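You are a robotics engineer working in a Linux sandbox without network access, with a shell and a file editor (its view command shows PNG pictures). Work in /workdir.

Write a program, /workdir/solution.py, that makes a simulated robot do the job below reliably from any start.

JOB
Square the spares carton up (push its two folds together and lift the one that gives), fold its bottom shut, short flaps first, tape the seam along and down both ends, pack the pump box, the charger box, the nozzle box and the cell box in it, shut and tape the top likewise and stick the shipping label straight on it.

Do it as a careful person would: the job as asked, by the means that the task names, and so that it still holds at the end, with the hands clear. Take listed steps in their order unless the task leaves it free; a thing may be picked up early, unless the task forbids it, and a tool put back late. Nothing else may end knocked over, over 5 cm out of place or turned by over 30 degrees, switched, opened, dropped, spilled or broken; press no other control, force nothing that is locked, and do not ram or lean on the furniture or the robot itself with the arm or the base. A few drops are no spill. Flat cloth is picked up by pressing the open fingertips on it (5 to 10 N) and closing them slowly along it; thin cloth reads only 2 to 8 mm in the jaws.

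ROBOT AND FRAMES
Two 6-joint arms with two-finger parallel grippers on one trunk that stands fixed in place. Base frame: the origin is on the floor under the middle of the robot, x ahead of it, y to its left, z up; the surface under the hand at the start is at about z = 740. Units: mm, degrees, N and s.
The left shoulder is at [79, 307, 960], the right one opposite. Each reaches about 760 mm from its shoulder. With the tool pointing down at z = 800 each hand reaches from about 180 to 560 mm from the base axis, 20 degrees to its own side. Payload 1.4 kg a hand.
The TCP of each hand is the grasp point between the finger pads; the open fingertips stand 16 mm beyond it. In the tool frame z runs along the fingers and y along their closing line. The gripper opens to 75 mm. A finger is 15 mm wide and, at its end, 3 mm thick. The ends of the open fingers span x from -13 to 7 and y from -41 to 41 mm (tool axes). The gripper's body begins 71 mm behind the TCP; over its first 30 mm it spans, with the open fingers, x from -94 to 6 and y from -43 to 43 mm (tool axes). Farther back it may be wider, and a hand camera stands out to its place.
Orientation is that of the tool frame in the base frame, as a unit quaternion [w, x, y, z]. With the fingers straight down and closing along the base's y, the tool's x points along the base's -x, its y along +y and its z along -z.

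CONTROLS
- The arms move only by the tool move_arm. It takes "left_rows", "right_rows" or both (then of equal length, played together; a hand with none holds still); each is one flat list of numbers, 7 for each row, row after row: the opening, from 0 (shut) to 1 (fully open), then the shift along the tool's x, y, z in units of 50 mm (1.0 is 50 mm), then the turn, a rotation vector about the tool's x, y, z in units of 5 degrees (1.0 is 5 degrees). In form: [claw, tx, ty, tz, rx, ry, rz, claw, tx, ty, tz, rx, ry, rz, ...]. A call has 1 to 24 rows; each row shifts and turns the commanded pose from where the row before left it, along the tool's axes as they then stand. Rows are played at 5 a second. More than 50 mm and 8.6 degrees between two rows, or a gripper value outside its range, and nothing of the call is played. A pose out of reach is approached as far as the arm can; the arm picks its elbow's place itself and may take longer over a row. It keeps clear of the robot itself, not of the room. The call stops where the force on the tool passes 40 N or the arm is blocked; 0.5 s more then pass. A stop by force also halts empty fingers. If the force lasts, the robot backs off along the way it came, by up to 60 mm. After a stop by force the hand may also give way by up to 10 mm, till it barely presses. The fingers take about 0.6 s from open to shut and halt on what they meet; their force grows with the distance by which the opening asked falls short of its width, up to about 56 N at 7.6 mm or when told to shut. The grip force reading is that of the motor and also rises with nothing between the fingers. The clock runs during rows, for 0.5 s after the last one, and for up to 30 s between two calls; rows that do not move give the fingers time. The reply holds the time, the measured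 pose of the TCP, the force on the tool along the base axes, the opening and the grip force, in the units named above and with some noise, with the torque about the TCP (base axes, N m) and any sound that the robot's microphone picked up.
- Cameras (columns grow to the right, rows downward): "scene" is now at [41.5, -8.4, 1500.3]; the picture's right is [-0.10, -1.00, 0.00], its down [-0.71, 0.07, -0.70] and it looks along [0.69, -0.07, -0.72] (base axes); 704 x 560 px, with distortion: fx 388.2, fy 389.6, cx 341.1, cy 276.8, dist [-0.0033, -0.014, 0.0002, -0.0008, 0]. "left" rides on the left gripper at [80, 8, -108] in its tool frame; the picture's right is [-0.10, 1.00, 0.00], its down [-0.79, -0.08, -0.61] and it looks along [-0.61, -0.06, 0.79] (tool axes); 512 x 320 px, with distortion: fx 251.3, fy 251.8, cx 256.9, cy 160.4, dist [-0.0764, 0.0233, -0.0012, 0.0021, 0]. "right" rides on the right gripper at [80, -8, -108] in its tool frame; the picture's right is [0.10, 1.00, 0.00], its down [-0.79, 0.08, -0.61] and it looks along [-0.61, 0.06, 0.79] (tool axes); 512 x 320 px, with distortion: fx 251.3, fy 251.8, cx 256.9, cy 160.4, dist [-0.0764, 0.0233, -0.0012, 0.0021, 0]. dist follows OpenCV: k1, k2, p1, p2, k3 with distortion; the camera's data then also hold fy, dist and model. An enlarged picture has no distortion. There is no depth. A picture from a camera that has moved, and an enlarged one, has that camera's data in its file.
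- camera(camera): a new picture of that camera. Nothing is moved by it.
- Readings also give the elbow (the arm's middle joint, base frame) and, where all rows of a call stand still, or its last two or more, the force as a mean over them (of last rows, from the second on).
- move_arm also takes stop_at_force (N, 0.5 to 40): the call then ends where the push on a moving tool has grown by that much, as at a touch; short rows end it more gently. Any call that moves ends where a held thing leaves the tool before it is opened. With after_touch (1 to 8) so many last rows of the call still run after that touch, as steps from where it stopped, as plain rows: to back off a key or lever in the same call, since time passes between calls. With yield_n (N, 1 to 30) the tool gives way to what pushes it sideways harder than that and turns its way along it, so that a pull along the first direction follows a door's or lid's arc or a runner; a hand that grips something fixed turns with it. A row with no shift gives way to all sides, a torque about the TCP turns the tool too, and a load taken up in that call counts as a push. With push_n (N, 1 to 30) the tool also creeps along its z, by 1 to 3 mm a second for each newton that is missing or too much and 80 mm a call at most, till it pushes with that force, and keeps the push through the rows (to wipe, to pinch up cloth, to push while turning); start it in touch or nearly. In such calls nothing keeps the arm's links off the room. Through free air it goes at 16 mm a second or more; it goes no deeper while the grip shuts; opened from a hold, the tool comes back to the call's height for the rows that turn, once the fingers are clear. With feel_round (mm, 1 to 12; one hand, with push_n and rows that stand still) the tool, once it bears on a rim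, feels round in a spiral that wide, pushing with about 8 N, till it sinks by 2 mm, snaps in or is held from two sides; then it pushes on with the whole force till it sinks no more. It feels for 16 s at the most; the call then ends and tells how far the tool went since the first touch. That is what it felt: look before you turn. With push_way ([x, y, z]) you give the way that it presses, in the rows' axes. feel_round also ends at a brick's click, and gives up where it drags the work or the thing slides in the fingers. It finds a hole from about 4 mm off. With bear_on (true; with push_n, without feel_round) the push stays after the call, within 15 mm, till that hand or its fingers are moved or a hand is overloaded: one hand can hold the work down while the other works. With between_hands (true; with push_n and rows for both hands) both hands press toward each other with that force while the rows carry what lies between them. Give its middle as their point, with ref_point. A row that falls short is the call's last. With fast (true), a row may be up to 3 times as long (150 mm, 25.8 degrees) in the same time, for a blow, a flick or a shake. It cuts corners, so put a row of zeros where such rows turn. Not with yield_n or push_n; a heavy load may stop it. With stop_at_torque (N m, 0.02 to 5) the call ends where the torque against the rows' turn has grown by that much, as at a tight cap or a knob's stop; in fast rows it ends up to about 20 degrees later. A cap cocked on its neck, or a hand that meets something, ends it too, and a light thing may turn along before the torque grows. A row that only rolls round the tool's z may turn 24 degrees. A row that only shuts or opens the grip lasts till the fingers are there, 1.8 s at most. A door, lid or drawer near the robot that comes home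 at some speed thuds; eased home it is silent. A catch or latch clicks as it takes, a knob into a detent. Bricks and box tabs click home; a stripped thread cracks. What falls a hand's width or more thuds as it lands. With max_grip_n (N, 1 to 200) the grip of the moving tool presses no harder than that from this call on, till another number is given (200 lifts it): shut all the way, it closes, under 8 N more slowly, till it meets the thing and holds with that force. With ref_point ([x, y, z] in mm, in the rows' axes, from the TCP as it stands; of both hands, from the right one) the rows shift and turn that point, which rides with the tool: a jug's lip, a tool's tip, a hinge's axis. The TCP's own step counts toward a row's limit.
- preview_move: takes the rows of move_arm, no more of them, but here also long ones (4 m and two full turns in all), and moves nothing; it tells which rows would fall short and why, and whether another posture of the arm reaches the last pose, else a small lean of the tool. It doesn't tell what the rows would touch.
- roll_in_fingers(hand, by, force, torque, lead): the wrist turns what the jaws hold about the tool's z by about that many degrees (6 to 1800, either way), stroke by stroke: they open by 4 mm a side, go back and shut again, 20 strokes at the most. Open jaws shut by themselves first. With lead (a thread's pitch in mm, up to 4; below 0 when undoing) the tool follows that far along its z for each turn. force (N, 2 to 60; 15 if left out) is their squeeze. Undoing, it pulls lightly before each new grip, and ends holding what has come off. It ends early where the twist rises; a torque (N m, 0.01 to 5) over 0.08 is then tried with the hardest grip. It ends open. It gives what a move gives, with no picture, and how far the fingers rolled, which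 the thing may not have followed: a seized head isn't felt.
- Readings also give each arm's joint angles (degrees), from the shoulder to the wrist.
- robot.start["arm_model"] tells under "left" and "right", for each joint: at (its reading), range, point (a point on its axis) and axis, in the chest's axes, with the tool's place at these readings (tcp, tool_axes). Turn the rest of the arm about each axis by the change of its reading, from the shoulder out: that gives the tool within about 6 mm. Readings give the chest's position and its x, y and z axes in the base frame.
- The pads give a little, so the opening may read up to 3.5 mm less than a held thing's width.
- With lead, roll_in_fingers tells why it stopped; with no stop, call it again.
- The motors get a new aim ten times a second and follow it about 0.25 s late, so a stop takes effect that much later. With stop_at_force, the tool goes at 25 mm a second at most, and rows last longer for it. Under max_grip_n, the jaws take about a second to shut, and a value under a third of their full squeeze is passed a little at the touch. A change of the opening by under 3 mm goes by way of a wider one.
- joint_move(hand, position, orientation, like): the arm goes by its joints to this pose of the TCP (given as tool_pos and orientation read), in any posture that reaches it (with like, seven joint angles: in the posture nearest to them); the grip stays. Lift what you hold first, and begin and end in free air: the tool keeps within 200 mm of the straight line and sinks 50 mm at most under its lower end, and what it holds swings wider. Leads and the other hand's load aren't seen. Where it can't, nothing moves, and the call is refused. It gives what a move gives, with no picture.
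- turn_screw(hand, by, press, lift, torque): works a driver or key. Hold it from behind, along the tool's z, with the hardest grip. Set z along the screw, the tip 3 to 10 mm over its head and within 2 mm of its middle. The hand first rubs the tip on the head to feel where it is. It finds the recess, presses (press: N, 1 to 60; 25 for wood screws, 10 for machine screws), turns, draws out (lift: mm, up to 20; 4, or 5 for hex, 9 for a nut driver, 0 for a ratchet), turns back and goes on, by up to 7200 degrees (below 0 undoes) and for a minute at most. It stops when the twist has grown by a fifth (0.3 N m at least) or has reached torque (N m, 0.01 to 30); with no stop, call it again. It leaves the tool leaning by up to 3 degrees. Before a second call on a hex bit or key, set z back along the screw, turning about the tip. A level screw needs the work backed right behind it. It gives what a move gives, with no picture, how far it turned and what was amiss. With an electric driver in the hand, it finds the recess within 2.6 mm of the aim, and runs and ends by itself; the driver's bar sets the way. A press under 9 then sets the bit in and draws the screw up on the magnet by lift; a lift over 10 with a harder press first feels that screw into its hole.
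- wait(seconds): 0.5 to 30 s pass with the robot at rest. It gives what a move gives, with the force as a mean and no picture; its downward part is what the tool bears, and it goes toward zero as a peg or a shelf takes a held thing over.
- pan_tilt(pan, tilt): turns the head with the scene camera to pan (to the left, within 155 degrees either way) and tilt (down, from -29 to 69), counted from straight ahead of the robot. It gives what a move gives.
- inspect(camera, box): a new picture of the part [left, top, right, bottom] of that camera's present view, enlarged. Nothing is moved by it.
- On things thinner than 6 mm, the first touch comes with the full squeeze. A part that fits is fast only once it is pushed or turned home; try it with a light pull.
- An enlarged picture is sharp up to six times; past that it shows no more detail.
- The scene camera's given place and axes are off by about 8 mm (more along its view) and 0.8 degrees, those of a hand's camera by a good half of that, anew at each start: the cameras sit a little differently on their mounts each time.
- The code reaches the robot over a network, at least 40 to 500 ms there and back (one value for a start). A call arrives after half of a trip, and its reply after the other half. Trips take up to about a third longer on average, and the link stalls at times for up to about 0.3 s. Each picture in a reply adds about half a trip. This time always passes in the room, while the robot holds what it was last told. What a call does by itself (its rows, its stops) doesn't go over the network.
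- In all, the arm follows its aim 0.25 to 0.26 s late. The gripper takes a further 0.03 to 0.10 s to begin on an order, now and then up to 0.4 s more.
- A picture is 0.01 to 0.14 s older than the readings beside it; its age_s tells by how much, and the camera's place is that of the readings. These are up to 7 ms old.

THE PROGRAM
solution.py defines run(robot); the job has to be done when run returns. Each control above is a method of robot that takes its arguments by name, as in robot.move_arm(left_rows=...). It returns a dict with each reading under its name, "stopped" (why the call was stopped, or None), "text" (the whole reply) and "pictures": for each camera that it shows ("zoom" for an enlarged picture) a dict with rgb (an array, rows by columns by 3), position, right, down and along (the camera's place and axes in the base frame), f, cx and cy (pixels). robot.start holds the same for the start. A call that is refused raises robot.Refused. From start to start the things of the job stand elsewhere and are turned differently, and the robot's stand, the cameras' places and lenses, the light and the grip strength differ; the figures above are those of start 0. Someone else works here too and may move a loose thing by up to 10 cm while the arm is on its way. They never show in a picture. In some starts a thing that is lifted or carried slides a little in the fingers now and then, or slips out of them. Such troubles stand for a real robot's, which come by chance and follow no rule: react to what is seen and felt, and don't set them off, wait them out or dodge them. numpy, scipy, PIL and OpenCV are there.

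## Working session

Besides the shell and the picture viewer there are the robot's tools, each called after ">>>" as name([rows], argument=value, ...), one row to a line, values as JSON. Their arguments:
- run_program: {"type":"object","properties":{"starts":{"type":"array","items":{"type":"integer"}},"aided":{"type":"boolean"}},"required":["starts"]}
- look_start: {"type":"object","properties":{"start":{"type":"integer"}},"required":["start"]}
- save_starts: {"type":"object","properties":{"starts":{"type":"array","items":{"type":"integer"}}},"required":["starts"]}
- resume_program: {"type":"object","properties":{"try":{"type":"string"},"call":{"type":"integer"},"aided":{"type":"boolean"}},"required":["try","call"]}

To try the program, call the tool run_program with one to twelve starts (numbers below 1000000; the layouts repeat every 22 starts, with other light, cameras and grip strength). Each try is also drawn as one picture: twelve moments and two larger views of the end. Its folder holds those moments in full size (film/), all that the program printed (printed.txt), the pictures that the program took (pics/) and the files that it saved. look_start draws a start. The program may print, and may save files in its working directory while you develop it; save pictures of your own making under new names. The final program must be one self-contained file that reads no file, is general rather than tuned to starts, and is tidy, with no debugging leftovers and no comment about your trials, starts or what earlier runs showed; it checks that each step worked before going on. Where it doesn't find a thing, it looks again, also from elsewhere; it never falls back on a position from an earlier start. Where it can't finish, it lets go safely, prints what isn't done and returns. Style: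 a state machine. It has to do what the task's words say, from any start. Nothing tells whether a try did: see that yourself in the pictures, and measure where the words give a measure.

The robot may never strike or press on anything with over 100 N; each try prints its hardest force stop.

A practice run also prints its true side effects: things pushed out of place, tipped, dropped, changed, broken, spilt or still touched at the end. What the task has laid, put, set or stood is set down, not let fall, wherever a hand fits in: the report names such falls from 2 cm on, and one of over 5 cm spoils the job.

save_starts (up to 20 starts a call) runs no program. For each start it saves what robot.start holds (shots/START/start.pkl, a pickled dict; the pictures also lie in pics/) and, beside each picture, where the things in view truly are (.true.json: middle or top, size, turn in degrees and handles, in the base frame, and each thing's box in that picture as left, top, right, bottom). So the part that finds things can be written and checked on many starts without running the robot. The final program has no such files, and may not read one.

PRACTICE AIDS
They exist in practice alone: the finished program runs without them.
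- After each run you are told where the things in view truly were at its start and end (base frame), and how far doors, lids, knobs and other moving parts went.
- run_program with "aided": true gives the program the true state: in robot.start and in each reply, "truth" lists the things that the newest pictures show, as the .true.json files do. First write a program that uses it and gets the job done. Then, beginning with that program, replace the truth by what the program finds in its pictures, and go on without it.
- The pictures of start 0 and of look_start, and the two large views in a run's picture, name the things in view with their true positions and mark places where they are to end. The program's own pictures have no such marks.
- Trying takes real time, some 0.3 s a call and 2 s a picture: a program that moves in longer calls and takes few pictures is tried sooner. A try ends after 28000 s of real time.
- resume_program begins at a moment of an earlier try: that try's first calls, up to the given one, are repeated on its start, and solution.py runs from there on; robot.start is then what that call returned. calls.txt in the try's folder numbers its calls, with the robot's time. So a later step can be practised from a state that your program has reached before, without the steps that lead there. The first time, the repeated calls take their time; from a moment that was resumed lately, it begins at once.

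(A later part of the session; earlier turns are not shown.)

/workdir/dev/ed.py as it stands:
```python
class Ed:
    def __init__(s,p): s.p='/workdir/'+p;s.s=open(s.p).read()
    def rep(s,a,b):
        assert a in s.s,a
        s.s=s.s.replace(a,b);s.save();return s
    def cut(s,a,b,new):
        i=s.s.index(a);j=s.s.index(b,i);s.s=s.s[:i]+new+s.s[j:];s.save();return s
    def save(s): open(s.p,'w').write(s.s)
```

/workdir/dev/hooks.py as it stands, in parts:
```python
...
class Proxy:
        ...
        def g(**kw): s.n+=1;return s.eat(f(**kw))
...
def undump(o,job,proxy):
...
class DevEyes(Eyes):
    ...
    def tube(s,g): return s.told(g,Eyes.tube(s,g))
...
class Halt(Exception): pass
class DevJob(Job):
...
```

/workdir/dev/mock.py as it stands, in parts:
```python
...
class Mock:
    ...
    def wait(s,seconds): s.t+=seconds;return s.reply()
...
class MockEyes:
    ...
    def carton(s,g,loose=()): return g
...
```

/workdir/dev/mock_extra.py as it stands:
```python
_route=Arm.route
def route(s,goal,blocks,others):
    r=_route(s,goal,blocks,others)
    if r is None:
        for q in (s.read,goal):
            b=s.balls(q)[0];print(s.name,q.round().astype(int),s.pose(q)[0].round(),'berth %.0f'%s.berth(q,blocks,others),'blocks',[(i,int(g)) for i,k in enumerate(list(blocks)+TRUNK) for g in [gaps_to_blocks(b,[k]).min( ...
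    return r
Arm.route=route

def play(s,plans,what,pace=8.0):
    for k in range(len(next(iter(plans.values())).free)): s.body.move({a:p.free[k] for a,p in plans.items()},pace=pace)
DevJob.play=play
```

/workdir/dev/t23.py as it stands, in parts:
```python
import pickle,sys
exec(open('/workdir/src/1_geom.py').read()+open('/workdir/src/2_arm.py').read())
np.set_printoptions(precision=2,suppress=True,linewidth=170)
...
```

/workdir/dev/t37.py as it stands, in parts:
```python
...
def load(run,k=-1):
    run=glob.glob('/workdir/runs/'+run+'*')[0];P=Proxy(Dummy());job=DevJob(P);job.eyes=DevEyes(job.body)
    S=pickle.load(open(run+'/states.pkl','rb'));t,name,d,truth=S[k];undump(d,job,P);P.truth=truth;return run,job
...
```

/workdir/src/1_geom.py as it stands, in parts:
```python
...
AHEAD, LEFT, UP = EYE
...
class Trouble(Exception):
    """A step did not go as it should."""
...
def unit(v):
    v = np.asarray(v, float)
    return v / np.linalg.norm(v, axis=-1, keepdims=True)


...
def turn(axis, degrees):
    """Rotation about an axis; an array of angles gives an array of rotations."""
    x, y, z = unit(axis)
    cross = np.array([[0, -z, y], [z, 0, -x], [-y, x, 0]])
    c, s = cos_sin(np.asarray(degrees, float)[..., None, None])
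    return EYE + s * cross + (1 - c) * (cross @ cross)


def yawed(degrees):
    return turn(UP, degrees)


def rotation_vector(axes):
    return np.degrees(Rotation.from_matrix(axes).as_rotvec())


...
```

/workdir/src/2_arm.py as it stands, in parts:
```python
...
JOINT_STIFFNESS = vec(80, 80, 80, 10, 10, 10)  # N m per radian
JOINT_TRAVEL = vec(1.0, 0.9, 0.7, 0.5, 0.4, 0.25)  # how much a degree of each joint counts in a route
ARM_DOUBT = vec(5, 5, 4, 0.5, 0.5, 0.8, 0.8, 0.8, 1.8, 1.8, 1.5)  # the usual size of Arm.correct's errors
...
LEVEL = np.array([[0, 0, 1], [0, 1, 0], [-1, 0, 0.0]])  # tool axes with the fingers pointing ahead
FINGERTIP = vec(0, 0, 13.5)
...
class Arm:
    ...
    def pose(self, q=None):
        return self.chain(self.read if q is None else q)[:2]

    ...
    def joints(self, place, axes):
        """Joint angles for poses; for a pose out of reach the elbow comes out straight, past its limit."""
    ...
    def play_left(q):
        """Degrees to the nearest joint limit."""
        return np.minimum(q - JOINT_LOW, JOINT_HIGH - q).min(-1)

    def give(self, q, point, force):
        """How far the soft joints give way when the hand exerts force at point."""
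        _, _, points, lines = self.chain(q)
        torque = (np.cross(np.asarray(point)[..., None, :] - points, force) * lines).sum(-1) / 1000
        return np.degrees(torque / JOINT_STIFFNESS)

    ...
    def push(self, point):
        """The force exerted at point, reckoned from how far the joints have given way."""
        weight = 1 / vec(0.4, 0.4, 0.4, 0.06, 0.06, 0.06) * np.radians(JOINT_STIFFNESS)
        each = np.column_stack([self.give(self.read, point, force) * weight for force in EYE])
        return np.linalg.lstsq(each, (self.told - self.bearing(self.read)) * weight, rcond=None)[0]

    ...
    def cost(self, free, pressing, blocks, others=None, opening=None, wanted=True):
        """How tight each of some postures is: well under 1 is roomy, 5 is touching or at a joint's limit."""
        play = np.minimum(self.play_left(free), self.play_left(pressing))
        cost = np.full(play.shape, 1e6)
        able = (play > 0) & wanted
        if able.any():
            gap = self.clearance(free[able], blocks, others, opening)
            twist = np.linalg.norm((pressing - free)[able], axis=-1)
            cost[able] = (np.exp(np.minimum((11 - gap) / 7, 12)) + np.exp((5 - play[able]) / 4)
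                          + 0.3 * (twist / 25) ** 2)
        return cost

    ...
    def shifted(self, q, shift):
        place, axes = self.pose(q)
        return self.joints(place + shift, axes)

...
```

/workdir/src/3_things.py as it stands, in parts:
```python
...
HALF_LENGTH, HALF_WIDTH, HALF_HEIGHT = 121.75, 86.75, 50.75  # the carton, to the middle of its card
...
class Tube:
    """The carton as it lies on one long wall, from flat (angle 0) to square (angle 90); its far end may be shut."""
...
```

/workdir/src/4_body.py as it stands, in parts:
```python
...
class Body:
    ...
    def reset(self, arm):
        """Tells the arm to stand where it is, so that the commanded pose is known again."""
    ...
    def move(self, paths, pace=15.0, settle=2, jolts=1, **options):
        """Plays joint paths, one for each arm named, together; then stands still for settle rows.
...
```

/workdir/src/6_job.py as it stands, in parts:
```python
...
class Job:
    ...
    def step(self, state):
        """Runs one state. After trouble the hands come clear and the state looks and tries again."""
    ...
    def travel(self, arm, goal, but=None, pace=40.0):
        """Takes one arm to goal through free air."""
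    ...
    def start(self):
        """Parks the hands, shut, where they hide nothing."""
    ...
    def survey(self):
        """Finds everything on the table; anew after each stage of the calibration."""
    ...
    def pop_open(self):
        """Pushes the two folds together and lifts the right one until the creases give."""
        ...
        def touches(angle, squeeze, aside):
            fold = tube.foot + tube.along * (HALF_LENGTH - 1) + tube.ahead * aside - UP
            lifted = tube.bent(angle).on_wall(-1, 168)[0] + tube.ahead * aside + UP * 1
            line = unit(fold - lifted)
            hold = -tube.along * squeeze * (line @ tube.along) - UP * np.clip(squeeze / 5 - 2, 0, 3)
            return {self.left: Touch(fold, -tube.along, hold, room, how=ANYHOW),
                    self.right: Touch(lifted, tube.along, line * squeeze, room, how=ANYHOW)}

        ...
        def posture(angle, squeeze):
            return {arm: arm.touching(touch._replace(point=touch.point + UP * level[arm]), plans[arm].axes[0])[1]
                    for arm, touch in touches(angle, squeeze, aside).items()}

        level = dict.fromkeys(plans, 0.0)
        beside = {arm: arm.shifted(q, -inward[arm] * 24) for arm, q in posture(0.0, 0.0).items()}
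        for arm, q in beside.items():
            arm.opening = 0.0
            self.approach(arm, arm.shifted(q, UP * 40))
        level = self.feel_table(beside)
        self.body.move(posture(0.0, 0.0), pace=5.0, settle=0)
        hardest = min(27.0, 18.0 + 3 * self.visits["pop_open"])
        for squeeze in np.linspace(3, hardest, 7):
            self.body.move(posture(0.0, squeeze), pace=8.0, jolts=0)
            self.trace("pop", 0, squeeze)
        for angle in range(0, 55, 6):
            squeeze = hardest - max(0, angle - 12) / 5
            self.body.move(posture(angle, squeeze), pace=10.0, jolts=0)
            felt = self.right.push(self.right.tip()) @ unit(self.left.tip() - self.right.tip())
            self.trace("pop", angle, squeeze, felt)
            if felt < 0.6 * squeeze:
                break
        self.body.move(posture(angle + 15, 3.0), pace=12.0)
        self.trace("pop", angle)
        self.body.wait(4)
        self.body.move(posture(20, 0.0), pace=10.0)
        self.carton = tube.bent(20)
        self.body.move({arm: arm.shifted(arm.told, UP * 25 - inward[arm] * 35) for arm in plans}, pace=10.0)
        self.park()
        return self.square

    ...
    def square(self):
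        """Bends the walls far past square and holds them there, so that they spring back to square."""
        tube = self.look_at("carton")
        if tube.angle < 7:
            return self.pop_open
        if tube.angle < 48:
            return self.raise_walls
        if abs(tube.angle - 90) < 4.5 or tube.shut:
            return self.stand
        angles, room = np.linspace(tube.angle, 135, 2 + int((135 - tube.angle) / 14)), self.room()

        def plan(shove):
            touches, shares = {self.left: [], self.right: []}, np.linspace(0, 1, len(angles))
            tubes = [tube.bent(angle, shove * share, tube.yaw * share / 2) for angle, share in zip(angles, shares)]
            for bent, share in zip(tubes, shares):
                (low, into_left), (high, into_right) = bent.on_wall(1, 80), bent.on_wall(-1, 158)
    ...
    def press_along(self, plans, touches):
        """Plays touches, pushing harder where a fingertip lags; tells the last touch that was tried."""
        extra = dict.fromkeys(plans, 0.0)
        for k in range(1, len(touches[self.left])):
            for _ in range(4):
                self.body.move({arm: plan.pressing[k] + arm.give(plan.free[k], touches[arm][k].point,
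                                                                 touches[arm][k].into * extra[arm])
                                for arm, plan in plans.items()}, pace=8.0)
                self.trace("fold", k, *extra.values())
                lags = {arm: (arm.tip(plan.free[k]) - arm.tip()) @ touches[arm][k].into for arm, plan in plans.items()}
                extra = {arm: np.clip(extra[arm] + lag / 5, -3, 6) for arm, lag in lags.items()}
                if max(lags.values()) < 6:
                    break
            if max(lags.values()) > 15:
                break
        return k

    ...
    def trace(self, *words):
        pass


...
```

>>> resume_program(try="073_start10", call=262, aided=true)

```text
start 10: the program ran to its end; ended at 509 s after 18 calls; force stops 0; side effects: sp carton left is still touched; picture: runs/074_start10/film.png
truly, at the start (base frame, mm): pump box middle [433.0, 227.0, 757.0], turned -172.0 degrees; spares carton inside top [437.0, -133.0, 828.0], turned -89.0 degrees; charger box middle [617.0, 149.0, 757.0], turned 107.0 degrees; nozzle box middle [447.0, 84.0, 754.0], turned -84.0 degrees; cell box middle [374.0, 46.0, 751.0], turned -9.0 degrees; shipping label middle [708.0, 193.0, 815.0], turned -88.0 degrees; folded teal t-shirt middle [357.0, 446.0, 769.0], turned -89.0 degrees; folded teal t-shirt middle [365.0, 437.0, 749.0], turned -91.0 degrees; spares carton left bottom flap middle [391.0, -98.0, 749.0], turned to 0.0 degrees (shut 90.0, open 0.0); spares carton front bottom flap middle [388.0, -134.0, 742.0], turned to 0.0 degrees (shut 90.0, open 0.0); spares carton back bottom flap middle [390.0, -304.0, 752.0], turned to 0.0 degrees (shut 90.0, open 0.0); spares carton left wall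 middle [481.0, -97.0, 749.0], turned to 2.0 degrees (shut 90.0, open 0.0); spares carton back wall middle [484.0, -302.0, 752.0], turned to 178.0 degrees (shut 90.0, open 0.0); spares carton left top flap middle [571.0, -96.0, 749.0], turned to 0.0 degrees (shut 90.0, open 0.0); spares carton front top flap middle [575.0, -131.0, 742.0], turned to 0.0 degrees (shut 90.0, open 0.0); spares carton back top flap middle [578.0, -301.0, 752.0], turned to 0.0 degrees (shut 90.0, open 0.0)
truly, at the end (base frame, mm): spares carton middle [479.0, -130.0, 742.0], turned -89.0 degrees; pump box middle [433.0, 227.0, 757.0], turned -172.0 degrees; spares carton inside top [435.0, -130.0, 828.0], turned -89.0 degrees; charger box middle [617.0, 149.0, 757.0], turned 107.0 degrees; nozzle box middle [447.0, 84.0, 754.0], turned -84.0 degrees; cell box middle [374.0, 46.0, 751.0], turned -9.0 degrees; shipping label middle [708.0, 193.0, 815.0], turned -88.0 degrees; spares carton right wall middle [482.0, -335.0, 745.0], turned to 2.0 degrees (shut 90.0, open 0.0); spares carton left wall middle [479.0, -95.0, 749.0], turned to 2.0 degrees (shut 90.0, open 0.0); spares carton left bottom flap middle [389.0, -96.0, 749.0], turned to 0.0 degrees (shut 90.0, open 0.0); spares carton right bottom flap middle [392.0, -336.0, 745.0], turned to -0.0 degrees (shut 90.0, open 0.0); spares carton back wall middle [481.0, -300.0, 752.0], turned to 178.0 degrees (shut 90.0, open 0.0); red tape gun middle [540.0, -525.0, 769.0], turned 39.0 degrees; spares carton back bottom flap middle [387.0, -301.0, 752.0], turned to 0.0 degrees (shut 90.0, open 0.0); spares carton front bottom flap middle [386.0, -131.0, 742.0], turned to 0.0 degrees (shut 90.0, open 0.0); spares carton left top flap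 middle [569.0, -94.0, 749.0], turned to 0.0 degrees (shut 90.0, open 0.0)
truly, parts that move: spares carton left bottom flap turns from 90 (shut) to 0 (open) degrees: 0 at the start, 0 to 0 on the way, 0 at the end; spares carton front bottom flap turns from 90 (shut) to 0 (open) degrees: 0 at the start, 0 to 0 on the way, 0 at the end; spares carton back bottom flap turns from 90 (shut) to 0 (open) degrees: 0 at the start, 0 to 0 on the way, 0 at the end; spares carton left wall turns from 90 (shut) to 0 (open) degrees: 2 at the start, 2 to 2 on the way, 2 at the end; spares carton back wall turns from 90 (shut) to 0 (open) degrees: 178 at the start, 178 to 178 on the way, 178 at the end; spares carton left top flap turns from 90 (shut) to 0 (open) degrees: 0 at the start, 0 to 0 on the way, 0 at the end; spares carton front top flap turns from 90 (shut) to 0 (open) degrees: 0 at the start, 0 to 0 on the way, 0 at the end; spares carton back top flap turns from 90 (shut) to 0 (open) degrees: 0 at the start, 0 to 0 on the way, 0 at the end
508 pop_open: stopped in row 6 (left hand): the arm was blocked (hand on s
508 HALT
```

```bash
cd /workdir; cut -c1-210 runs/074*/log.txt | head -40
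```

```text
resume 473.7 476.4 pop_open
== pop_open 476
  plan pop l 0.45 (-33,49)-(-33,49) r 0.46 (33,45)-(33,45)
    pop 0 3.0 l tip[438.7  -8.9 747.3] F[ 0.3 -2.7 -0.4] lag 18/3/2 r tip[ 446.4 -420.2  744.5] F[-0.   2.8  0.1] lag 18/4/2 [480.0, -130.0, 742.0] y-89 t0 
    pop 0 7.0 l tip[439.  -10.3 748.1] F[ 0.2 -6.5 -0.2] lag 46/9/5 r tip[ 445.3 -418.5  744.4] F[ 0.4  6.7 -0.2] lag 42/9/6 [480.0, -130.0, 742.0] y-89 t0 
    pop 0 11.0 l tip[439.1 -12.  748.8] F[  0.1 -10.2  -0.2] lag 73/14/8 r tip[ 444.7 -416.7  744.2] F[-0.4 10.3  0.1] lag 65/15/9 [480.0, -130.0, 742.0] y-89 t0 
    pop 0 15.0 l tip[438.6 -13.  749.1] F[  0.2 -14.1  -0.9] lag 96/19/11 r tip[ 444.5 -414.5  744.3] F[-0.2 14.   0.1] lag 87/20/12 [480.0, -130.0, 742.0] y-89 t0 
  !! stop 508.4 stopped in row 6 (left hand): the arm was blocked (hand on something outsid [-1.0, 2.1, 2.3] [-0.8, 1.0, -0.1]
pop_open: stopped in row 6 (left hand): the arm was blocked (hand on something outside); the commanded pose is now the measured one
HALT
```

```bash
cd /workdir/dev; cat t48.py; cat > t50.py <<'E'
import sys
sys.argv=sys.argv[:1]+['0','1'];exec(open('/workdir/dev/mock.py').read().split("if __name__")[0]);exec(open('/workdir/dev/mock_extra.py').read())
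print=builtins.print
for run,k,F in (('073_start0',0,21),('073_start0',3,27),('073_start2',4,27),('073_start6',0,21),('073_start10',1,24),('073_start10',7,27),('064_start18',0,21)):
    lay=int(run.split('start')[1]);P=Proxy(Mock(lay));job=DevJob(P);job.eyes=MockEyes(job.body)
    if lay==18:
        job.start();job.survey();job.carton=Tube(422.5,-64,0,.5)
    else:
        S=[x for x in pickle.load(open(f'/workdir/runs/{run}/states.pkl','rb')) if x[1]=='pop_open'][k]
        job.eyes=DevEyes(job.body);undump(S[2],job,P);job.eyes=MockEyes(job.body)
    def note(w,plans):
        for a,p in plans.items():
            tip=a.tip(p.free[1]);g=a.give(p.free[1],tip,-job.carton.along*a.side*F);q=p.free[1]
            print(run,k,F,a.name,'lag %.0f'%np.linalg.norm(a.pose(q+g)[0]-a.pose(q)[0]),'rot %.0f'%np.linalg.norm(rotation_vector(a.pose(q+g)[1].T@a.pose(q)[1])),g.round())
        raise Halt()
    job.note=note
    try: job.pop_open()
    except Halt: pass
E
python3 t50.py
```

```text
import sys;A=sys.argv[1:];sys.argv=sys.argv[:1];__name__='x'
exec(open('/workdir/dev/mock.py').read())
def setup(lay):
    P=Proxy(Mock(lay));job=DevJob(P);job.eyes=MockEyes(job.body);job.trace=lambda *a:None;job.mock=True;job.sink=lambda *a:True
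    job.start();job.survey();return job
def why(s,arm,plan,extra=True):
    o=[]
    for k,(f,p) in enumerate(zip(plan.free,plan.pressing)):
        pl=np.minimum(np.minimum(f-JOINT_LOW,JOINT_HIGH-f),np.minimum(p-JOINT_LOW,JOINT_HIGH-p))
        B={'table':[TABLE],'leaf':leaflet_blocks(*s.leaflet),'feed':[feeder_block(s.label)],'trunk':[]}|{n:(t.blocks() if n=='gun' else [t]) for n,t in s.lying.items()}
        g={n:float(arm.clearance(f,b,opening=0)) for n,b in B.items()};n=min(g,key=g.get)
        o.append('J%d:%.0f %s:%.0f'%(pl.argmin()+1,pl.min(),n[:4],g[n]))
    return ' | '.join(o)
073_start0 0 21 left lag 160 rot 29 [  6.  -2.  -3. -19. -14.   5.]
073_start0 0 21 right lag 140 rot 32 [  6.   2.   4.  18. -16.   5.]
073_start0 3 27 left lag 186 rot 34 [  8.  -3.  -4. -22. -17.   6.]
073_start0 3 27 right lag 175 rot 41 [  8.   3.   5.  23. -21.   6.]
073_start2 4 27 left lag 206 rot 39 [  7.  -3.  -5. -24. -19.   6.]
073_start2 4 27 right lag 165 rot 39 [  8.   2.   4.  22. -22.   6.]
073_start6 0 21 left lag 134 rot 24 [  7.  -1.  -2. -11. -18.   5.]
073_start6 0 21 right lag 118 rot 25 [  6.   1.   2.  10. -19.   5.]
073_start10 1 24 left lag 176 rot 34 [  6.  -2.  -4. -19. -18.   6.]
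073_start10 1 24 right lag 145 rot 35 [  7.   2.   4.  17. -21.   6.]
073_start10 7 27 left lag 154 rot 30 [  8.  -2.  -3. -17. -21.   6.]
073_start10 7 27 right lag 159 rot 38 [  8.   2.   4.  17. -24.   6.]
064_start18 0 21 left lag 117 rot 24 [  5.  -1.  -3. -12. -17.   5.]
064_start18 0 21 right lag 114 rot 27 [  5.   1.   3.  10. -19.   5.]
```

```bash
cd /workdir; cat > dev/x_block.py <<'E'
def press_test(s):
    b=s.body;A=s.right;c=s.carton
    pt=c.foot+c.ahead*0-c.along*40+UP*9
    for hd,pitch,roll in ((25,45,0),(25,20,0),(80,40,0),(80,40,90),(25,80,0)):
        R=yawed(hd)@turn(LEFT,pitch)@turn(AHEAD,roll)@LEVEL
        q=A.joints(pt-R@FINGERTIP,R)
        if A.play_left(q)<5: print('skip',hd,pitch,roll,q);continue
        A.opening=0;s.travel(A,A.shifted(q,UP*40));b.move({A:q})
        last=''
        try:
            for F in range(4,38,2):
                b.move({A:q+A.give(q,pt,-UP*F)},pace=8.0,jolts=0)
                last='F %d lag %.0f rot %.0f dq %s read %s'%(F,np.linalg.norm(A.pose(A.told)[0]-A.pose()[0]),np.linalg.norm(rotation_vector(A.pose(A.told)[1].T@A.pose()[1])),(A.told-A.read),b.robot.last['right_contact_force'])
        except Trouble as e: print(' trouble',F,str(e)[:70])
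        print(' ',hd,pitch,roll,last)
        b.reset(A);b.move({A:A.shifted(q,UP*40)})
DevJob.press_test=press_test
E
python3 dev/build.py at=073_start10:pop_open:3 x=x_block.py STATE=press_test RECOVER=0
```

```text
resume 073_start10 call 262 473.7 473.7
```

>>> resume_program(try="073_start10", call=262)

```text
start 10: the program ran to its end; ended at 605 s after 79 calls; force stops 0; side effects: none; picture: runs/075_start10/film.png
truly, at the start (base frame, mm): pump box middle [433.0, 227.0, 757.0], turned -172.0 degrees; spares carton inside top [437.0, -133.0, 828.0], turned -89.0 degrees; charger box middle [617.0, 149.0, 757.0], turned 107.0 degrees; nozzle box middle [447.0, 84.0, 754.0], turned -84.0 degrees; cell box middle [374.0, 46.0, 751.0], turned -9.0 degrees; shipping label middle [708.0, 193.0, 815.0], turned -88.0 degrees; folded teal t-shirt middle [357.0, 446.0, 769.0], turned -89.0 degrees; folded teal t-shirt middle [365.0, 437.0, 749.0], turned -91.0 degrees; spares carton left bottom flap middle [391.0, -98.0, 749.0], turned to 0.0 degrees (shut 90.0, open 0.0); spares carton front bottom flap middle [388.0, -134.0, 742.0], turned to 0.0 degrees (shut 90.0, open 0.0); spares carton back bottom flap middle [390.0, -304.0, 752.0], turned to 0.0 degrees (shut 90.0, open 0.0); spares carton left wall middle [481.0, -97.0, 749.0], turned to 2.0 degrees (shut 90.0, open 0.0); spares carton back wall middle [484.0, -302.0, 752.0], turned to 178.0 degrees (shut 90.0, open 0.0); spares carton left top flap middle [571.0, -96.0, 749.0], turned to 0.0 degrees (shut 90.0, open 0.0); spares carton front top flap middle [575.0, -131.0, 742.0], turned to 0.0 degrees (shut 90.0, open 0.0); spares carton back top flap middle [578.0, -301.0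, 752.0], turned to 0.0 degrees (shut 90.0, open 0.0)
truly, at the end (base frame, mm): spares carton middle [480.0, -131.0, 742.0], turned -89.0 degrees; pump box middle [433.0, 227.0, 757.0], turned -172.0 degrees; spares carton inside top [436.0, -131.0, 828.0], turned -89.0 degrees; charger box middle [617.0, 149.0, 757.0], turned 107.0 degrees; nozzle box middle [447.0, 84.0, 754.0], turned -84.0 degrees; cell box middle [374.0, 46.0, 751.0], turned -9.0 degrees; shipping label middle [708.0, 193.0, 815.0], turned -88.0 degrees; spares carton left wall middle [480.0, -96.0, 749.0], turned to 2.0 degrees (shut 90.0, open 0.0); spares carton front bottom flap middle [387.0, -132.0, 742.0], turned to 0.1 degrees (shut 90.0, open 0.0); spares carton front top flap middle [574.0, -129.0, 742.0], turned to 0.1 degrees (shut 90.0, open 0.0); spares carton left bottom flap middle [390.0, -97.0, 749.0], turned to 0.0 degrees (shut 90.0, open 0.0); spares carton left top flap middle [570.0, -94.0, 749.0], turned to 0.0 degrees (shut 90.0, open 0.0); spares carton back wall middle [483.0, -301.0, 752.0], turned to 178.0 degrees (shut 90.0, open 0.0); spares carton back bottom flap middle [389.0, -302.0, 752.0], turned to 0.0 degrees (shut 90.0, open 0.0); spares carton back top flap middle [577.0, -299.0, 752.0], turned to 0.0 degrees (shut 90.0, open 0.0); carton leaflet middle [743.0, -167.0, 873.0], turned -90.0 degrees
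truly, parts that move: spares carton left bottom flap turns from 90 (shut) to 0 (open) degrees: 0 at the start, 0 to 0 on the way, 0 at the end; spares carton front bottom flap turns from 90 (shut) to 0 (open) degrees: 0 at the start, 0 to 0.1 on the way, 0.1 at the end; spares carton back bottom flap turns from 90 (shut) to 0 (open) degrees: 0 at the start, 0 to 0 on the way, 0 at the end; spares carton left wall turns from 90 (shut) to 0 (open) degrees: 2 at the start, 2 to 2 on the way, 2 at the end; spares carton back wall turns from 90 (shut) to 0 (open) degrees: 178 at the start, 178 to 178 on the way, 178 at the end; spares carton left top flap turns from 90 (shut) to 0 (open) degrees: 0 at the start, 0 to 0 on the way, 0 at the end; spares carton front top flap turns from 90 (shut) to 0 (open) degrees: 0 at the start, 0 to 0.1 on the way, 0.1 at the end; spares carton back top flap turns from 90 (shut) to 0 (open) degrees: 0 at the start, 0 to 0 on the way, 0 at the end
```

```bash
cd /workdir; cut -c1-170 runs/075*/log.txt | grep -v '!! stop' | head -40
```

```text
resume 473.7 476.4 pop_open
 trouble 18 stopped in row 4 (right hand): the arm was blocked (hand on something 
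  25 45 0 F 16 lag 118 rot 22 dq [ 0.1  4.9  3.2 13.5  1.7 -0.1] read [-1.6, 0.3, 16.1]
skip 25 20 0 [ 14.1  48.8 145.5 -85.3  80.1  -7. ]
  80 40 0 F 36 lag 165 rot 32 dq [-0.3  9.7  5.8  9.2 20.2  0.1] read [1.9, 2.4, 32.4]
  80 40 90 F 36 lag 150 rot 29 dq [-0.2  9.1  4.2 -2.1 27.6 -6.3] read [0.5, 0.6, 33.3]
  25 80 0 F 36 lag 112 rot 16 dq [-0.  10.   5.2  0.4 -0.2 -0.1] read [2.3, 0.5, 33.0]
```

```bash
cd /workdir; python3 - <<'E'
import pickle,glob
for r in ('064','066','070','072'):
    for f in glob.glob(f'runs/{r}*/states.pkl'):
        S=pickle.load(open(f,'rb'));print(r,[(s[1][:7],s[3].get('spares carton left wall',{}).get('now')) for s in S][-14:])
E
grep -h "square [0-9] " runs/04[6-9]*/printed.txt runs/05[0-3]*/printed.txt | cut -c1-120 | tail -24
```

```text
064 [('crease_', 88.4), ('crease_', 87.7), ('fold_lo', 87.7), ('fold_lo', 92.1), ('fold_lo', 91.6), ('fetch_g', 91.6), ('fetch_g', 91.6), ('tape', 91.6), ('put_gun', 91.5), ('lay_dow', 91.5), ('lay_dow', 91.5), ('square', 91.5), ('stand', 91.5), ('pack', 91.5)]
066 [('fold_lo', 92.1), ('fold_lo', 91.6), ('fetch_g', 91.6), ('fetch_g', 91.6), ('tape', 91.6), ('put_gun', 91.5), ('lay_dow', 91.5), ('lay_dow', 91.5), ('square', 91.5), ('stand', 91.5), ('pack', 91.5), ('pack', 91.5), ('pack', 91.5), ('pack', 91.5)]
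070 [('pack', 91.5), ('pack', 91.5), ('fold_sh', 91.5), ('fold_sh', 91.5), ('crease_', 91.5), ('crease_', 91.5), ('crease_', 91.5), ('fold_lo', 91.5), ('fold_lo', 91.5), ('fold_lo', 91.5), ('fold_lo', 91.5), ('fold_lo', 91.5), ('fold_lo', 91.5), ('fold_lo', 91.5)]
072 [('crease_', 91.5), ('crease_', 91.5), ('fold_lo', 91.5), ('fold_lo', 91.5), ('fold_lo', 91.5), ('fetch_g', 91.5), ('tape', 91.5), ('put_gun', 91.4), ('put_gun', 91.4), ('put_gun', 91.4), ('fetch_l', 91.4), ('stick_l', 91.4), ('press_l', 91.4), ('end', 91.4)]
    square 3 l[-0.3 -0.4 -0.8] r[-0.9  1.2 -0.2] [431.0, -24.0, 742.0] y-84 t0 lw=52.3
    square 4 l[-0.2 -0.7 -0.9] r[-0.3  1.8 -1. ] [431.0, -24.0, 742.0] y-84 t0 lw=65.3
    square 5 l[-0.2 -0.5 -0.6] r[-0.5  1.7  0. ] [432.0, -23.0, 761.0] y-83 t9 lw=64.6
    square 6 l[-0.2 -0.5 -0.5] r[-0.6  0.   0.4] [434.0, -15.0, 790.0] y-82 t24 lw=56.8
    square 7 l[-0.2 -0.5 -0.3] r[-0.3  1.2 -1.1] [434.0, -1.0, 813.0] y-81 t37 lw=44.8
    square 8 l[-0.2 -0.5 -0.3] r[-0.3  1.  -0.9] [434.0, -1.0, 813.0] y-81 t37 lw=44.8
    square 0 l[ 0.2 -0.4 -1.2] r[-0.6  1.8 -0.5] [433.0, -6.0, 742.0] y-82 t0 lw=14.4
    square 1 l[ 0.3 -0.4 -1.1] r[-1.3  1.1  0.9] [433.0, -6.0, 742.0] y-82 t0 lw=24.2
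    square 2 l[ 0.2 -0.8 -1.3] r[-1.   1.3  0.6] [433.0, -6.0, 742.0] y-82 t0 lw=35.6
    square 3 l[ 0.2 -0.8 -1.1] r[-0.8  1.5 -0. ] [433.0, -6.0, 742.0] y-82 t0 lw=46.8
    square 4 l[ 0.2 -0.8 -0.9] r[-0.5  1.8 -1. ] [433.0, -7.0, 742.0] y-82 t0 lw=58.6
    square 5 l[ 0.3 -1.1 -0.9] r[-0.3  2.  -1.7] [433.0, -7.0, 742.0] y-82 t0 lw=70.5
    square 6 l[ 0.1 -0.7 -0.5] r[-0.6  1.4  0.3] [434.0, -7.0, 754.0] y-82 t6 lw=74.4
    square 7 l[ 0.  -0.7 -0.3] r[-0.3  1.1 -0.2] [434.0, -1.0, 783.0] y-82 t20 lw=68.9
    square 8 l[-0.2 -0.9  0.3] r[-0.5  2.6 -1.8] [437.0, 1.0, 783.0] y-80 t20 lw=92.6
    square 9 l[-0.2 -0.9  0.3] r[-0.5  2.6 -1.8] [437.0, 1.0, 783.0] y-80 t20 lw=92.6
    square 0 l[-0.   0.4  0.7] r[-0.5 -0.1  0.4] [420.0, -52.0, 742.0] y-91 t0 lw=52.9
    square 1 l[-0.9  1.1  0.8] r[0.  1.1 0.1] [421.0, -56.0, 743.0] y-90 t1 lw=63.6
    square 2 l[-0.8  0.5  0.8] r[ 0.3  2.  -0.2] [424.0, -58.0, 756.0] y-88 t7 lw=67.2
    square 3 l[ 0.3 -2.9 -0.3] r[ 0.1  4.9 -0.6] [427.0, -60.0, 754.0] y-87 t6 lw=79.4
    square 4 l[-0.6 -3.9 -1.2] r[-0.5  5.  -0.3] [433.0, -78.0, 752.0] y-86 t5 lw=101.8
    square 5 l[ 0.2 -4.   0.7] r[-0.3  3.9 -0.3] [420.0, -78.0, 760.0] y-90 t8 lw=122.2
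    square 6 l[-0.6 -0.1  1.3] r[ 0.1  2.1 -0.8] [431.0, -61.0, 762.0] y-96 t8 lw=133.7
    square 7 l[-1.7 -4.2  1.7] r[-0.5  5.2 -1.5] [429.0, -56.0, 765.0] y-97 t11 lw=135
```

```bash
cd /workdir; python3 - <<'E'
import sys;sys.path.insert(0,'dev')
from ed import Ed
e=Ed('src/6_job.py')
e.rep("hold = -tube.along * squeeze * (line @ tube.along) - UP * np.clip(squeeze / 5 - 2, 0, 3)","hold = -tube.along * squeeze * (line @ tube.along) - UP * np.clip(squeeze * 0.6 - 1, 0, 9)")
e.cut("""        hardest = min(27.0, 18.0 + 3""","""        self.body.wait(4)
        self.body.move(posture(20, 0.0)""","""        for squeeze in (3.0, 6.0, 9.0, 12.0):
            self.body.move(posture(0.0, squeeze), pace=8.0, jolts=0)
            self.trace("pop", 0, squeeze)
            if np.linalg.norm(self.left.tip() - self.right.tip()) < 2 * (HALF_LENGTH + HALF_WIDTH) - 30:
                raise Trouble("a finger has slipped off its fold")
        hardest = min(27.0, 18.0 + 3 * self.visits["pop_open"])
        lift = [posture(angle, np.interp(angle, (12, 30), (hardest, 12))) for angle in range(0, 31, 6)]
        self.body.move({arm: [step[arm] for step in lift] for arm in plans}, pace=16.0, jolts=0)
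        for angle, squeeze in ((36, 11.0), (42, 10.0), (48, 9.0), (54, 8.0), (60, 3.0)):
            felt = self.right.push(self.right.tip()) @ unit(self.left.tip() - self.right.tip())
            self.trace("pop", angle - 6, felt)
            if felt < 0.6 * squeeze:
                break
            self.body.move(posture(angle, squeeze), pace=10.0, jolts=0)
        self.body.move(posture(min(60, angle + 9), 3.0), pace=12.0)
        self.trace("pop", angle)
""")
e.rep("if abs(tube.angle - 90) < 4.5 or tube.shut:","if 85 < tube.angle < 99 or tube.shut:")
e=Ed('src/2_arm.py')
e.rep("""            twist = np.linalg.norm((pressing - free)[able], axis=-1)
""","""            twist = (pressing - free)[able]
""")
e.rep("""                          + 0.3 * (twist / 25) ** 2)""","""                          + (twist ** 2).sum(-1) / 2000 + np.clip(np.abs(twist[..., 3]) - WRIST_GIVE + 2, 0, 8) / 2)""")
e.rep("JOINT_TRAVEL =","WRIST_GIVE = 13.0  # where the fourth joint stays farther than this from its aim, the arm counts as blocked\nJOINT_TRAVEL =")
e=Ed('src/6_job.py')
e.rep("""                self.body.move({arm: plan.pressing[k] + arm.give(plan.free[k], touches[arm][k].point,
                                                                 touches[arm][k].into * extra[arm])
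                                for arm, plan in plans.items()}, pace=8.0)
""","""                aims = {}
                for arm, plan in plans.items():
                    touch = touches[arm][k]
                    give = arm.give(plan.free[k], touch.point, touch.force + touch.into * extra[arm])
                    aims[arm] = plan.free[k] + give * min(1, (WRIST_GIVE - 1) / abs(give[3]))
                self.body.move(aims, pace=8.0)
""")
E
python3 dev/build.py at=073_start0:pop_open:0 VERBOSE=pop,raise,square UNTIL=fold_short RECOVER=2
```

```text
resume 073_start0 call 199 270.5 270.5
```

>>> resume_program(try="073_start0", call=199, aided=true)

```text
start 0: the program ran to its end; ended at 512 s after 106 calls; force stops 2, the hardest at 40 N; side effects: none; picture: runs/076_start0/film.png
truly, at the start (base frame, mm): spares carton middle [475.0, -250.0, 742.0], turned -90.0 degrees; pump box middle [453.0, 39.0, 757.0], turned 179.0 degrees; spares carton inside top [430.0, -250.0, 828.0], turned -90.0 degrees; charger box middle [632.0, 42.0, 757.0], turned -110.0 degrees; nozzle box middle [601.0, -76.0, 754.0], turned -162.0 degrees; cell box middle [438.0, -69.0, 751.0], turned 41.0 degrees; shipping label middle [715.0, -40.0, 815.0], turned -90.0 degrees; folded teal t-shirt middle [357.0, 296.0, 769.0], turned -89.0 degrees; spares carton left bottom flap middle [385.0, -215.0, 749.0], turned to 0.0 degrees (shut 90.0, open 0.0); spares carton front bottom flap middle [381.0, -250.0, 742.0], turned to 0.0 degrees (shut 90.0, open 0.0); folded teal t-shirt middle [365.0, 287.0, 749.0], turned -91.0 degrees; spares carton left wall middle [475.0, -215.0, 749.0], turned to 2.0 degrees (shut 90.0, open 0.0); spares carton back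 bottom flap middle [381.0, -420.0, 752.0], turned to 0.0 degrees (shut 90.0, open 0.0); spares carton back wall middle [475.0, -420.0, 752.0], turned to 178.0 degrees (shut 90.0, open 0.0); spares carton left top flap middle [565.0, -215.0, 749.0], turned to 0.0 degrees (shut 90.0, open 0.0); spares carton front top flap middle [569.0, -250.0, 742.0], turned to 0.0 degrees (shut 90.0, open 0.0)
truly, at the end (base frame, mm): spares carton middle [330.0, -280.0, 876.0], turned -90.0 degrees; pump box middle [453.0, 39.0, 757.0], turned 179.0 degrees; spares carton inside top [416.0, -280.0, 921.0], turned -90.0 degrees; charger box middle [632.0, 42.0, 757.0], turned -110.0 degrees; nozzle box middle [601.0, -76.0, 754.0], turned -162.0 degrees; cell box middle [438.0, -69.0, 751.0], turned 41.0 degrees; shipping label middle [715.0, -40.0, 815.0], turned -90.0 degrees; spares carton right bottom flap middle [417.0, -400.0, 966.0], turned to -0.0 degrees (shut 90.0, open 0.0); spares carton right wall middle [418.0, -400.0, 876.0], turned to 91.3 degrees (shut 90.0, open 0.0); spares carton front bottom flap middle [330.0, -280.0, 970.0], turned to 0.2 degrees (shut 90.0, open 0.0); spares carton right top flap middle [417.0, -400.0, 787.0], turned to -0.0 degrees (shut 90.0, open 0.0); folded teal t-shirt middle [357.0, 296.0, 769.0], turned -89.0 degrees
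truly, parts that move: spares carton left bottom flap turns from 90 (shut) to 0 (open) degrees: 0 at the start, 0 to 0 on the way, -0 at the end; spares carton front bottom flap turns from 90 (shut) to 0 (open) degrees: 0 at the start, 0 to 0.3 on the way, 0.2 at the end; spares carton left wall turns from 90 (shut) to 0 (open) degrees: 2 at the start, 2 to 135 on the way, 91.3 at the end; spares carton back bottom flap turns from 90 (shut) to 0 (open) degrees: 0 at the start, 0 to 0 on the way, 0 at the end; spares carton back wall turns from 90 (shut) to 0 (open) degrees: 178 at the start, 45 to 178 on the way, 88.7 at the end; spares carton left top flap turns from 90 (shut) to 0 (open) degrees: 0 at the start, 0 to 0 on the way, 0 at the end; spares carton front top flap turns from 90 (shut) to 0 (open) degrees: 0 at the start, 0 to 0.4 on the way, 0.4 at the end; spares carton back top flap turns from 90 (shut) to 0 (open) degrees: 0 at the start, 0 to 0 on the way, 0 at the end
```

```bash
cd /workdir; cut -c1-200 runs/076*/log.txt | head -60
```

```text
resume 270.5 272.7 pop_open
== pop_open 272
  plan pop l 1.66 (-63,58)-(-63,58) r 3.06 (32,45)-(32,45)
    pop 0 3.0 l tip[ 468.3 -130.5  743.8] F[-0.1 -2.5 -0.6] lag 13/2/2 r tip[ 471.  -542.8  744.5] F[ 0.1  3.  -0.2] lag 22/5/3 [474.0, -250.0, 742.0] y-90 t0 
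    pop 0 6.0 l tip[ 466.9 -131.6  743.5] F[ 0.1 -5.4 -2.2] lag 24/4/4 r tip[ 470.8 -539.9  743.8] F[0.  5.6 0.1] lag 40/9/5 [474.0, -250.0, 742.0] y-90 t0 
    pop 0 9.0 l tip[ 467.6 -131.9  743.3] F[ 0.1 -8.  -3.9] lag 37/6/5 r tip[ 470.7 -539.2  744.4] F[ 0.2  8.5 -0.2] lag 60/13/7 [474.0, -250.0, 742.0] y-90 t0 
    pop 0 12.0 l tip[ 466.3 -133.3  742.7] F[ -0.1 -10.6  -5.2] lag 48/8/6 r tip[ 470.6 -537.5  743.5] F[-0.4 11.4  0.3] lag 79/18/10 [474.0, -250.0, 742.0] y-90 t0 
    pop 30 11.2 l tip[ 467.1 -132.9  743. ] F[ -0.2 -10.2  -5.2] lag 47/8/6 r tip[ 468.1 -515.3  826.2] F[-0.4 11.  -2.2] lag 73/17/10 [473.0, -250.0, 742.0] y-90 t0 lw=31.4
    pop 36 9.6 l tip[ 466.4 -132.9  743.1] F[-0.  -9.5 -4.8] lag 42/7/6 r tip[ 468.9 -499.7  842.7] F[-0.4  9.3 -2.5] lag 60/14/8 [473.0, -251.0, 742.0] y-90 t0 lw=41
    pop 42 8.2 l tip[ 467.1 -132.1  742.6] F[-0.  -8.5 -4.2] lag 38/7/5 r tip[ 468.9 -487.5  856.7] F[-0.1  7.7 -2.8] lag 52/12/7 [473.0, -251.0, 742.0] y-90 t0 lw=47.6
    pop 48 2.6 l tip[ 466.9 -132.2  742.8] F[ 0.1 -7.6 -3.8] lag 33/6/5 r tip[ 456.  -449.7  858.9] F[-0.3  2.8  0.1] lag 17/4/2 [471.0, -252.0, 742.0] y-91 t0 lw=62
    pop 54 l tip[ 468.3 -130.1  742.9] F[ 0.1 -2.2 -0.5] lag 12/2/2 r tip[ 465.5 -449.8  884.3] F[-0.4  0.9  0.3] lag 7/1/1 [474.0, -252.0, 755.0] y-90 t6 lw=56.8
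== square 330
  see tube [ 468.3 -248.7] yaw 1.1 ang 15.4 err [-7  2  0  0]
== raise_walls 330
  plan raise l 0.99 (-87,53)-(-61,29) r 0.01 (13,74)-(-54,62)
    raise 0 l[ 0.1 -1.5 -1.9] r[-0.1  0.9 -0. ] [475.0, -245.0, 742.0] y-89 t0 lw=15.2
    raise 1 l[ 0.1 -1.5 -1.9] r[-0.4  1.1  1.2] [475.0, -245.0, 742.0] y-89 t0 lw=24.4
    raise 2 l[ 0.1 -1.5 -1.9] r[-0.8  1.4  1.2] [475.0, -246.0, 742.0] y-89 t0 lw=37.2
    raise 3 l[ 0.7 -4.1 -1.9] r[-0.4  1.5  1.1] [474.0, -247.0, 745.0] y-89 t1 lw=45.2
    raise 4 l[ 0.3 -4.1 -1.4] r[-0.4  1.6  0.9] [478.0, -267.0, 748.0] y-90 t3 lw=53.1
  !! stop 361.8 stopped in row 6 (left hand): the force on the tool passed its limit at 40  [-1.9, 0.9, 0.3] [-0.6, -1.3, -0.6]
    raise 5 l[ 0.3 -5.7 -2.2] r[-0.2  1.   0.1] [480.0, -290.0, 746.0] y-91 t2 lw=67.8
    raise 6 l[-0.8 -3.5 -0.6] r[-0.1  0.4 -0.1] [479.0, -320.0, 745.0] y-92 t1 lw=85.2
  !! stop 366.7 stopped in row 5 (left hand): the force on the tool passed its limit at 40  [-2.9, 2.1, 0.5] [0.1, -0.3, -0.4]
    raise 7 l[ 0.4 -4.3 -1. ] r[-0.1  0.4  0. ] [477.0, -349.0, 744.0] y-90 t0 lw=98.9
    raise 8 l[ 0.6 -1.6 -0.6] r[-0.3  0.3  0.2] [478.0, -356.0, 743.0] y-88 t1 lw=115
== square 395
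  see tube [ 470.2 -355.1] yaw 2.1 ang 59.3 err [-8  0  0  2]
  plan square l 0.60 (-95,14)-(-94,7) r 0.32 (33,14)-(64,32)
    square 0 l[-0.2 -0.4 -0.2] r[-1.6  0.8 -0.3] [479.0, -358.0, 742.0] y-88 t0 lw=61.5
    square 1 l[-0.8  1.2  0.8] r[-0.3  0.4  0. ] [479.0, -358.0, 748.0] y-88 t3 lw=74.4
    square 2 l[-0.9  0.1  1.6] r[ 0.5  0.5 -0.4] [475.0, -360.0, 742.0] y-89 t0 lw=96.8
    square 3 l[-0.9 -0.2  1.9] r[ 0.3  0.9 -0.2] [471.0, -352.0, 746.0] y-89 t2 lw=108.8
    square 4 l[-0.5 -1.1  2.4] r[ 0.5  1.6 -0.2] [471.0, -337.0, 749.0] y-90 t3 lw=118.5
    square 5 l[-0.6 -2.1  1.3] r[-0.8  1.9 -0.4] [464.0, -322.0, 752.0] y-91 t3 lw=129.9
    square 6 l[-0.4 -2.3  2. ] r[ 0.3  2.6 -2. ] [470.0, -298.0, 742.0] y-90 t0 lw=135
    square 7 l[-0.1 -7.9  3.2] r[ 0.2  7.6 -3.4] [470.0, -298.0, 742.0] y-90 t0 lw=135
== square 459
  missing ['carton']
  see tube [ 463.6 -296.3] yaw -0.0 ang 93.7 err [-7  1  0  0]
  see tube [ 463.6 -296.3] yaw 0.0 ang 93.7 err [-7  1  0  0]
== stand 459
  see tube [ 463.6 -296.5] yaw 0.1 ang 93.7 err [-7  1  0  0]
  plan carry l 0.05 (-84,5)-(-93,5) r 2.38 (61,20)-(61,20)
```

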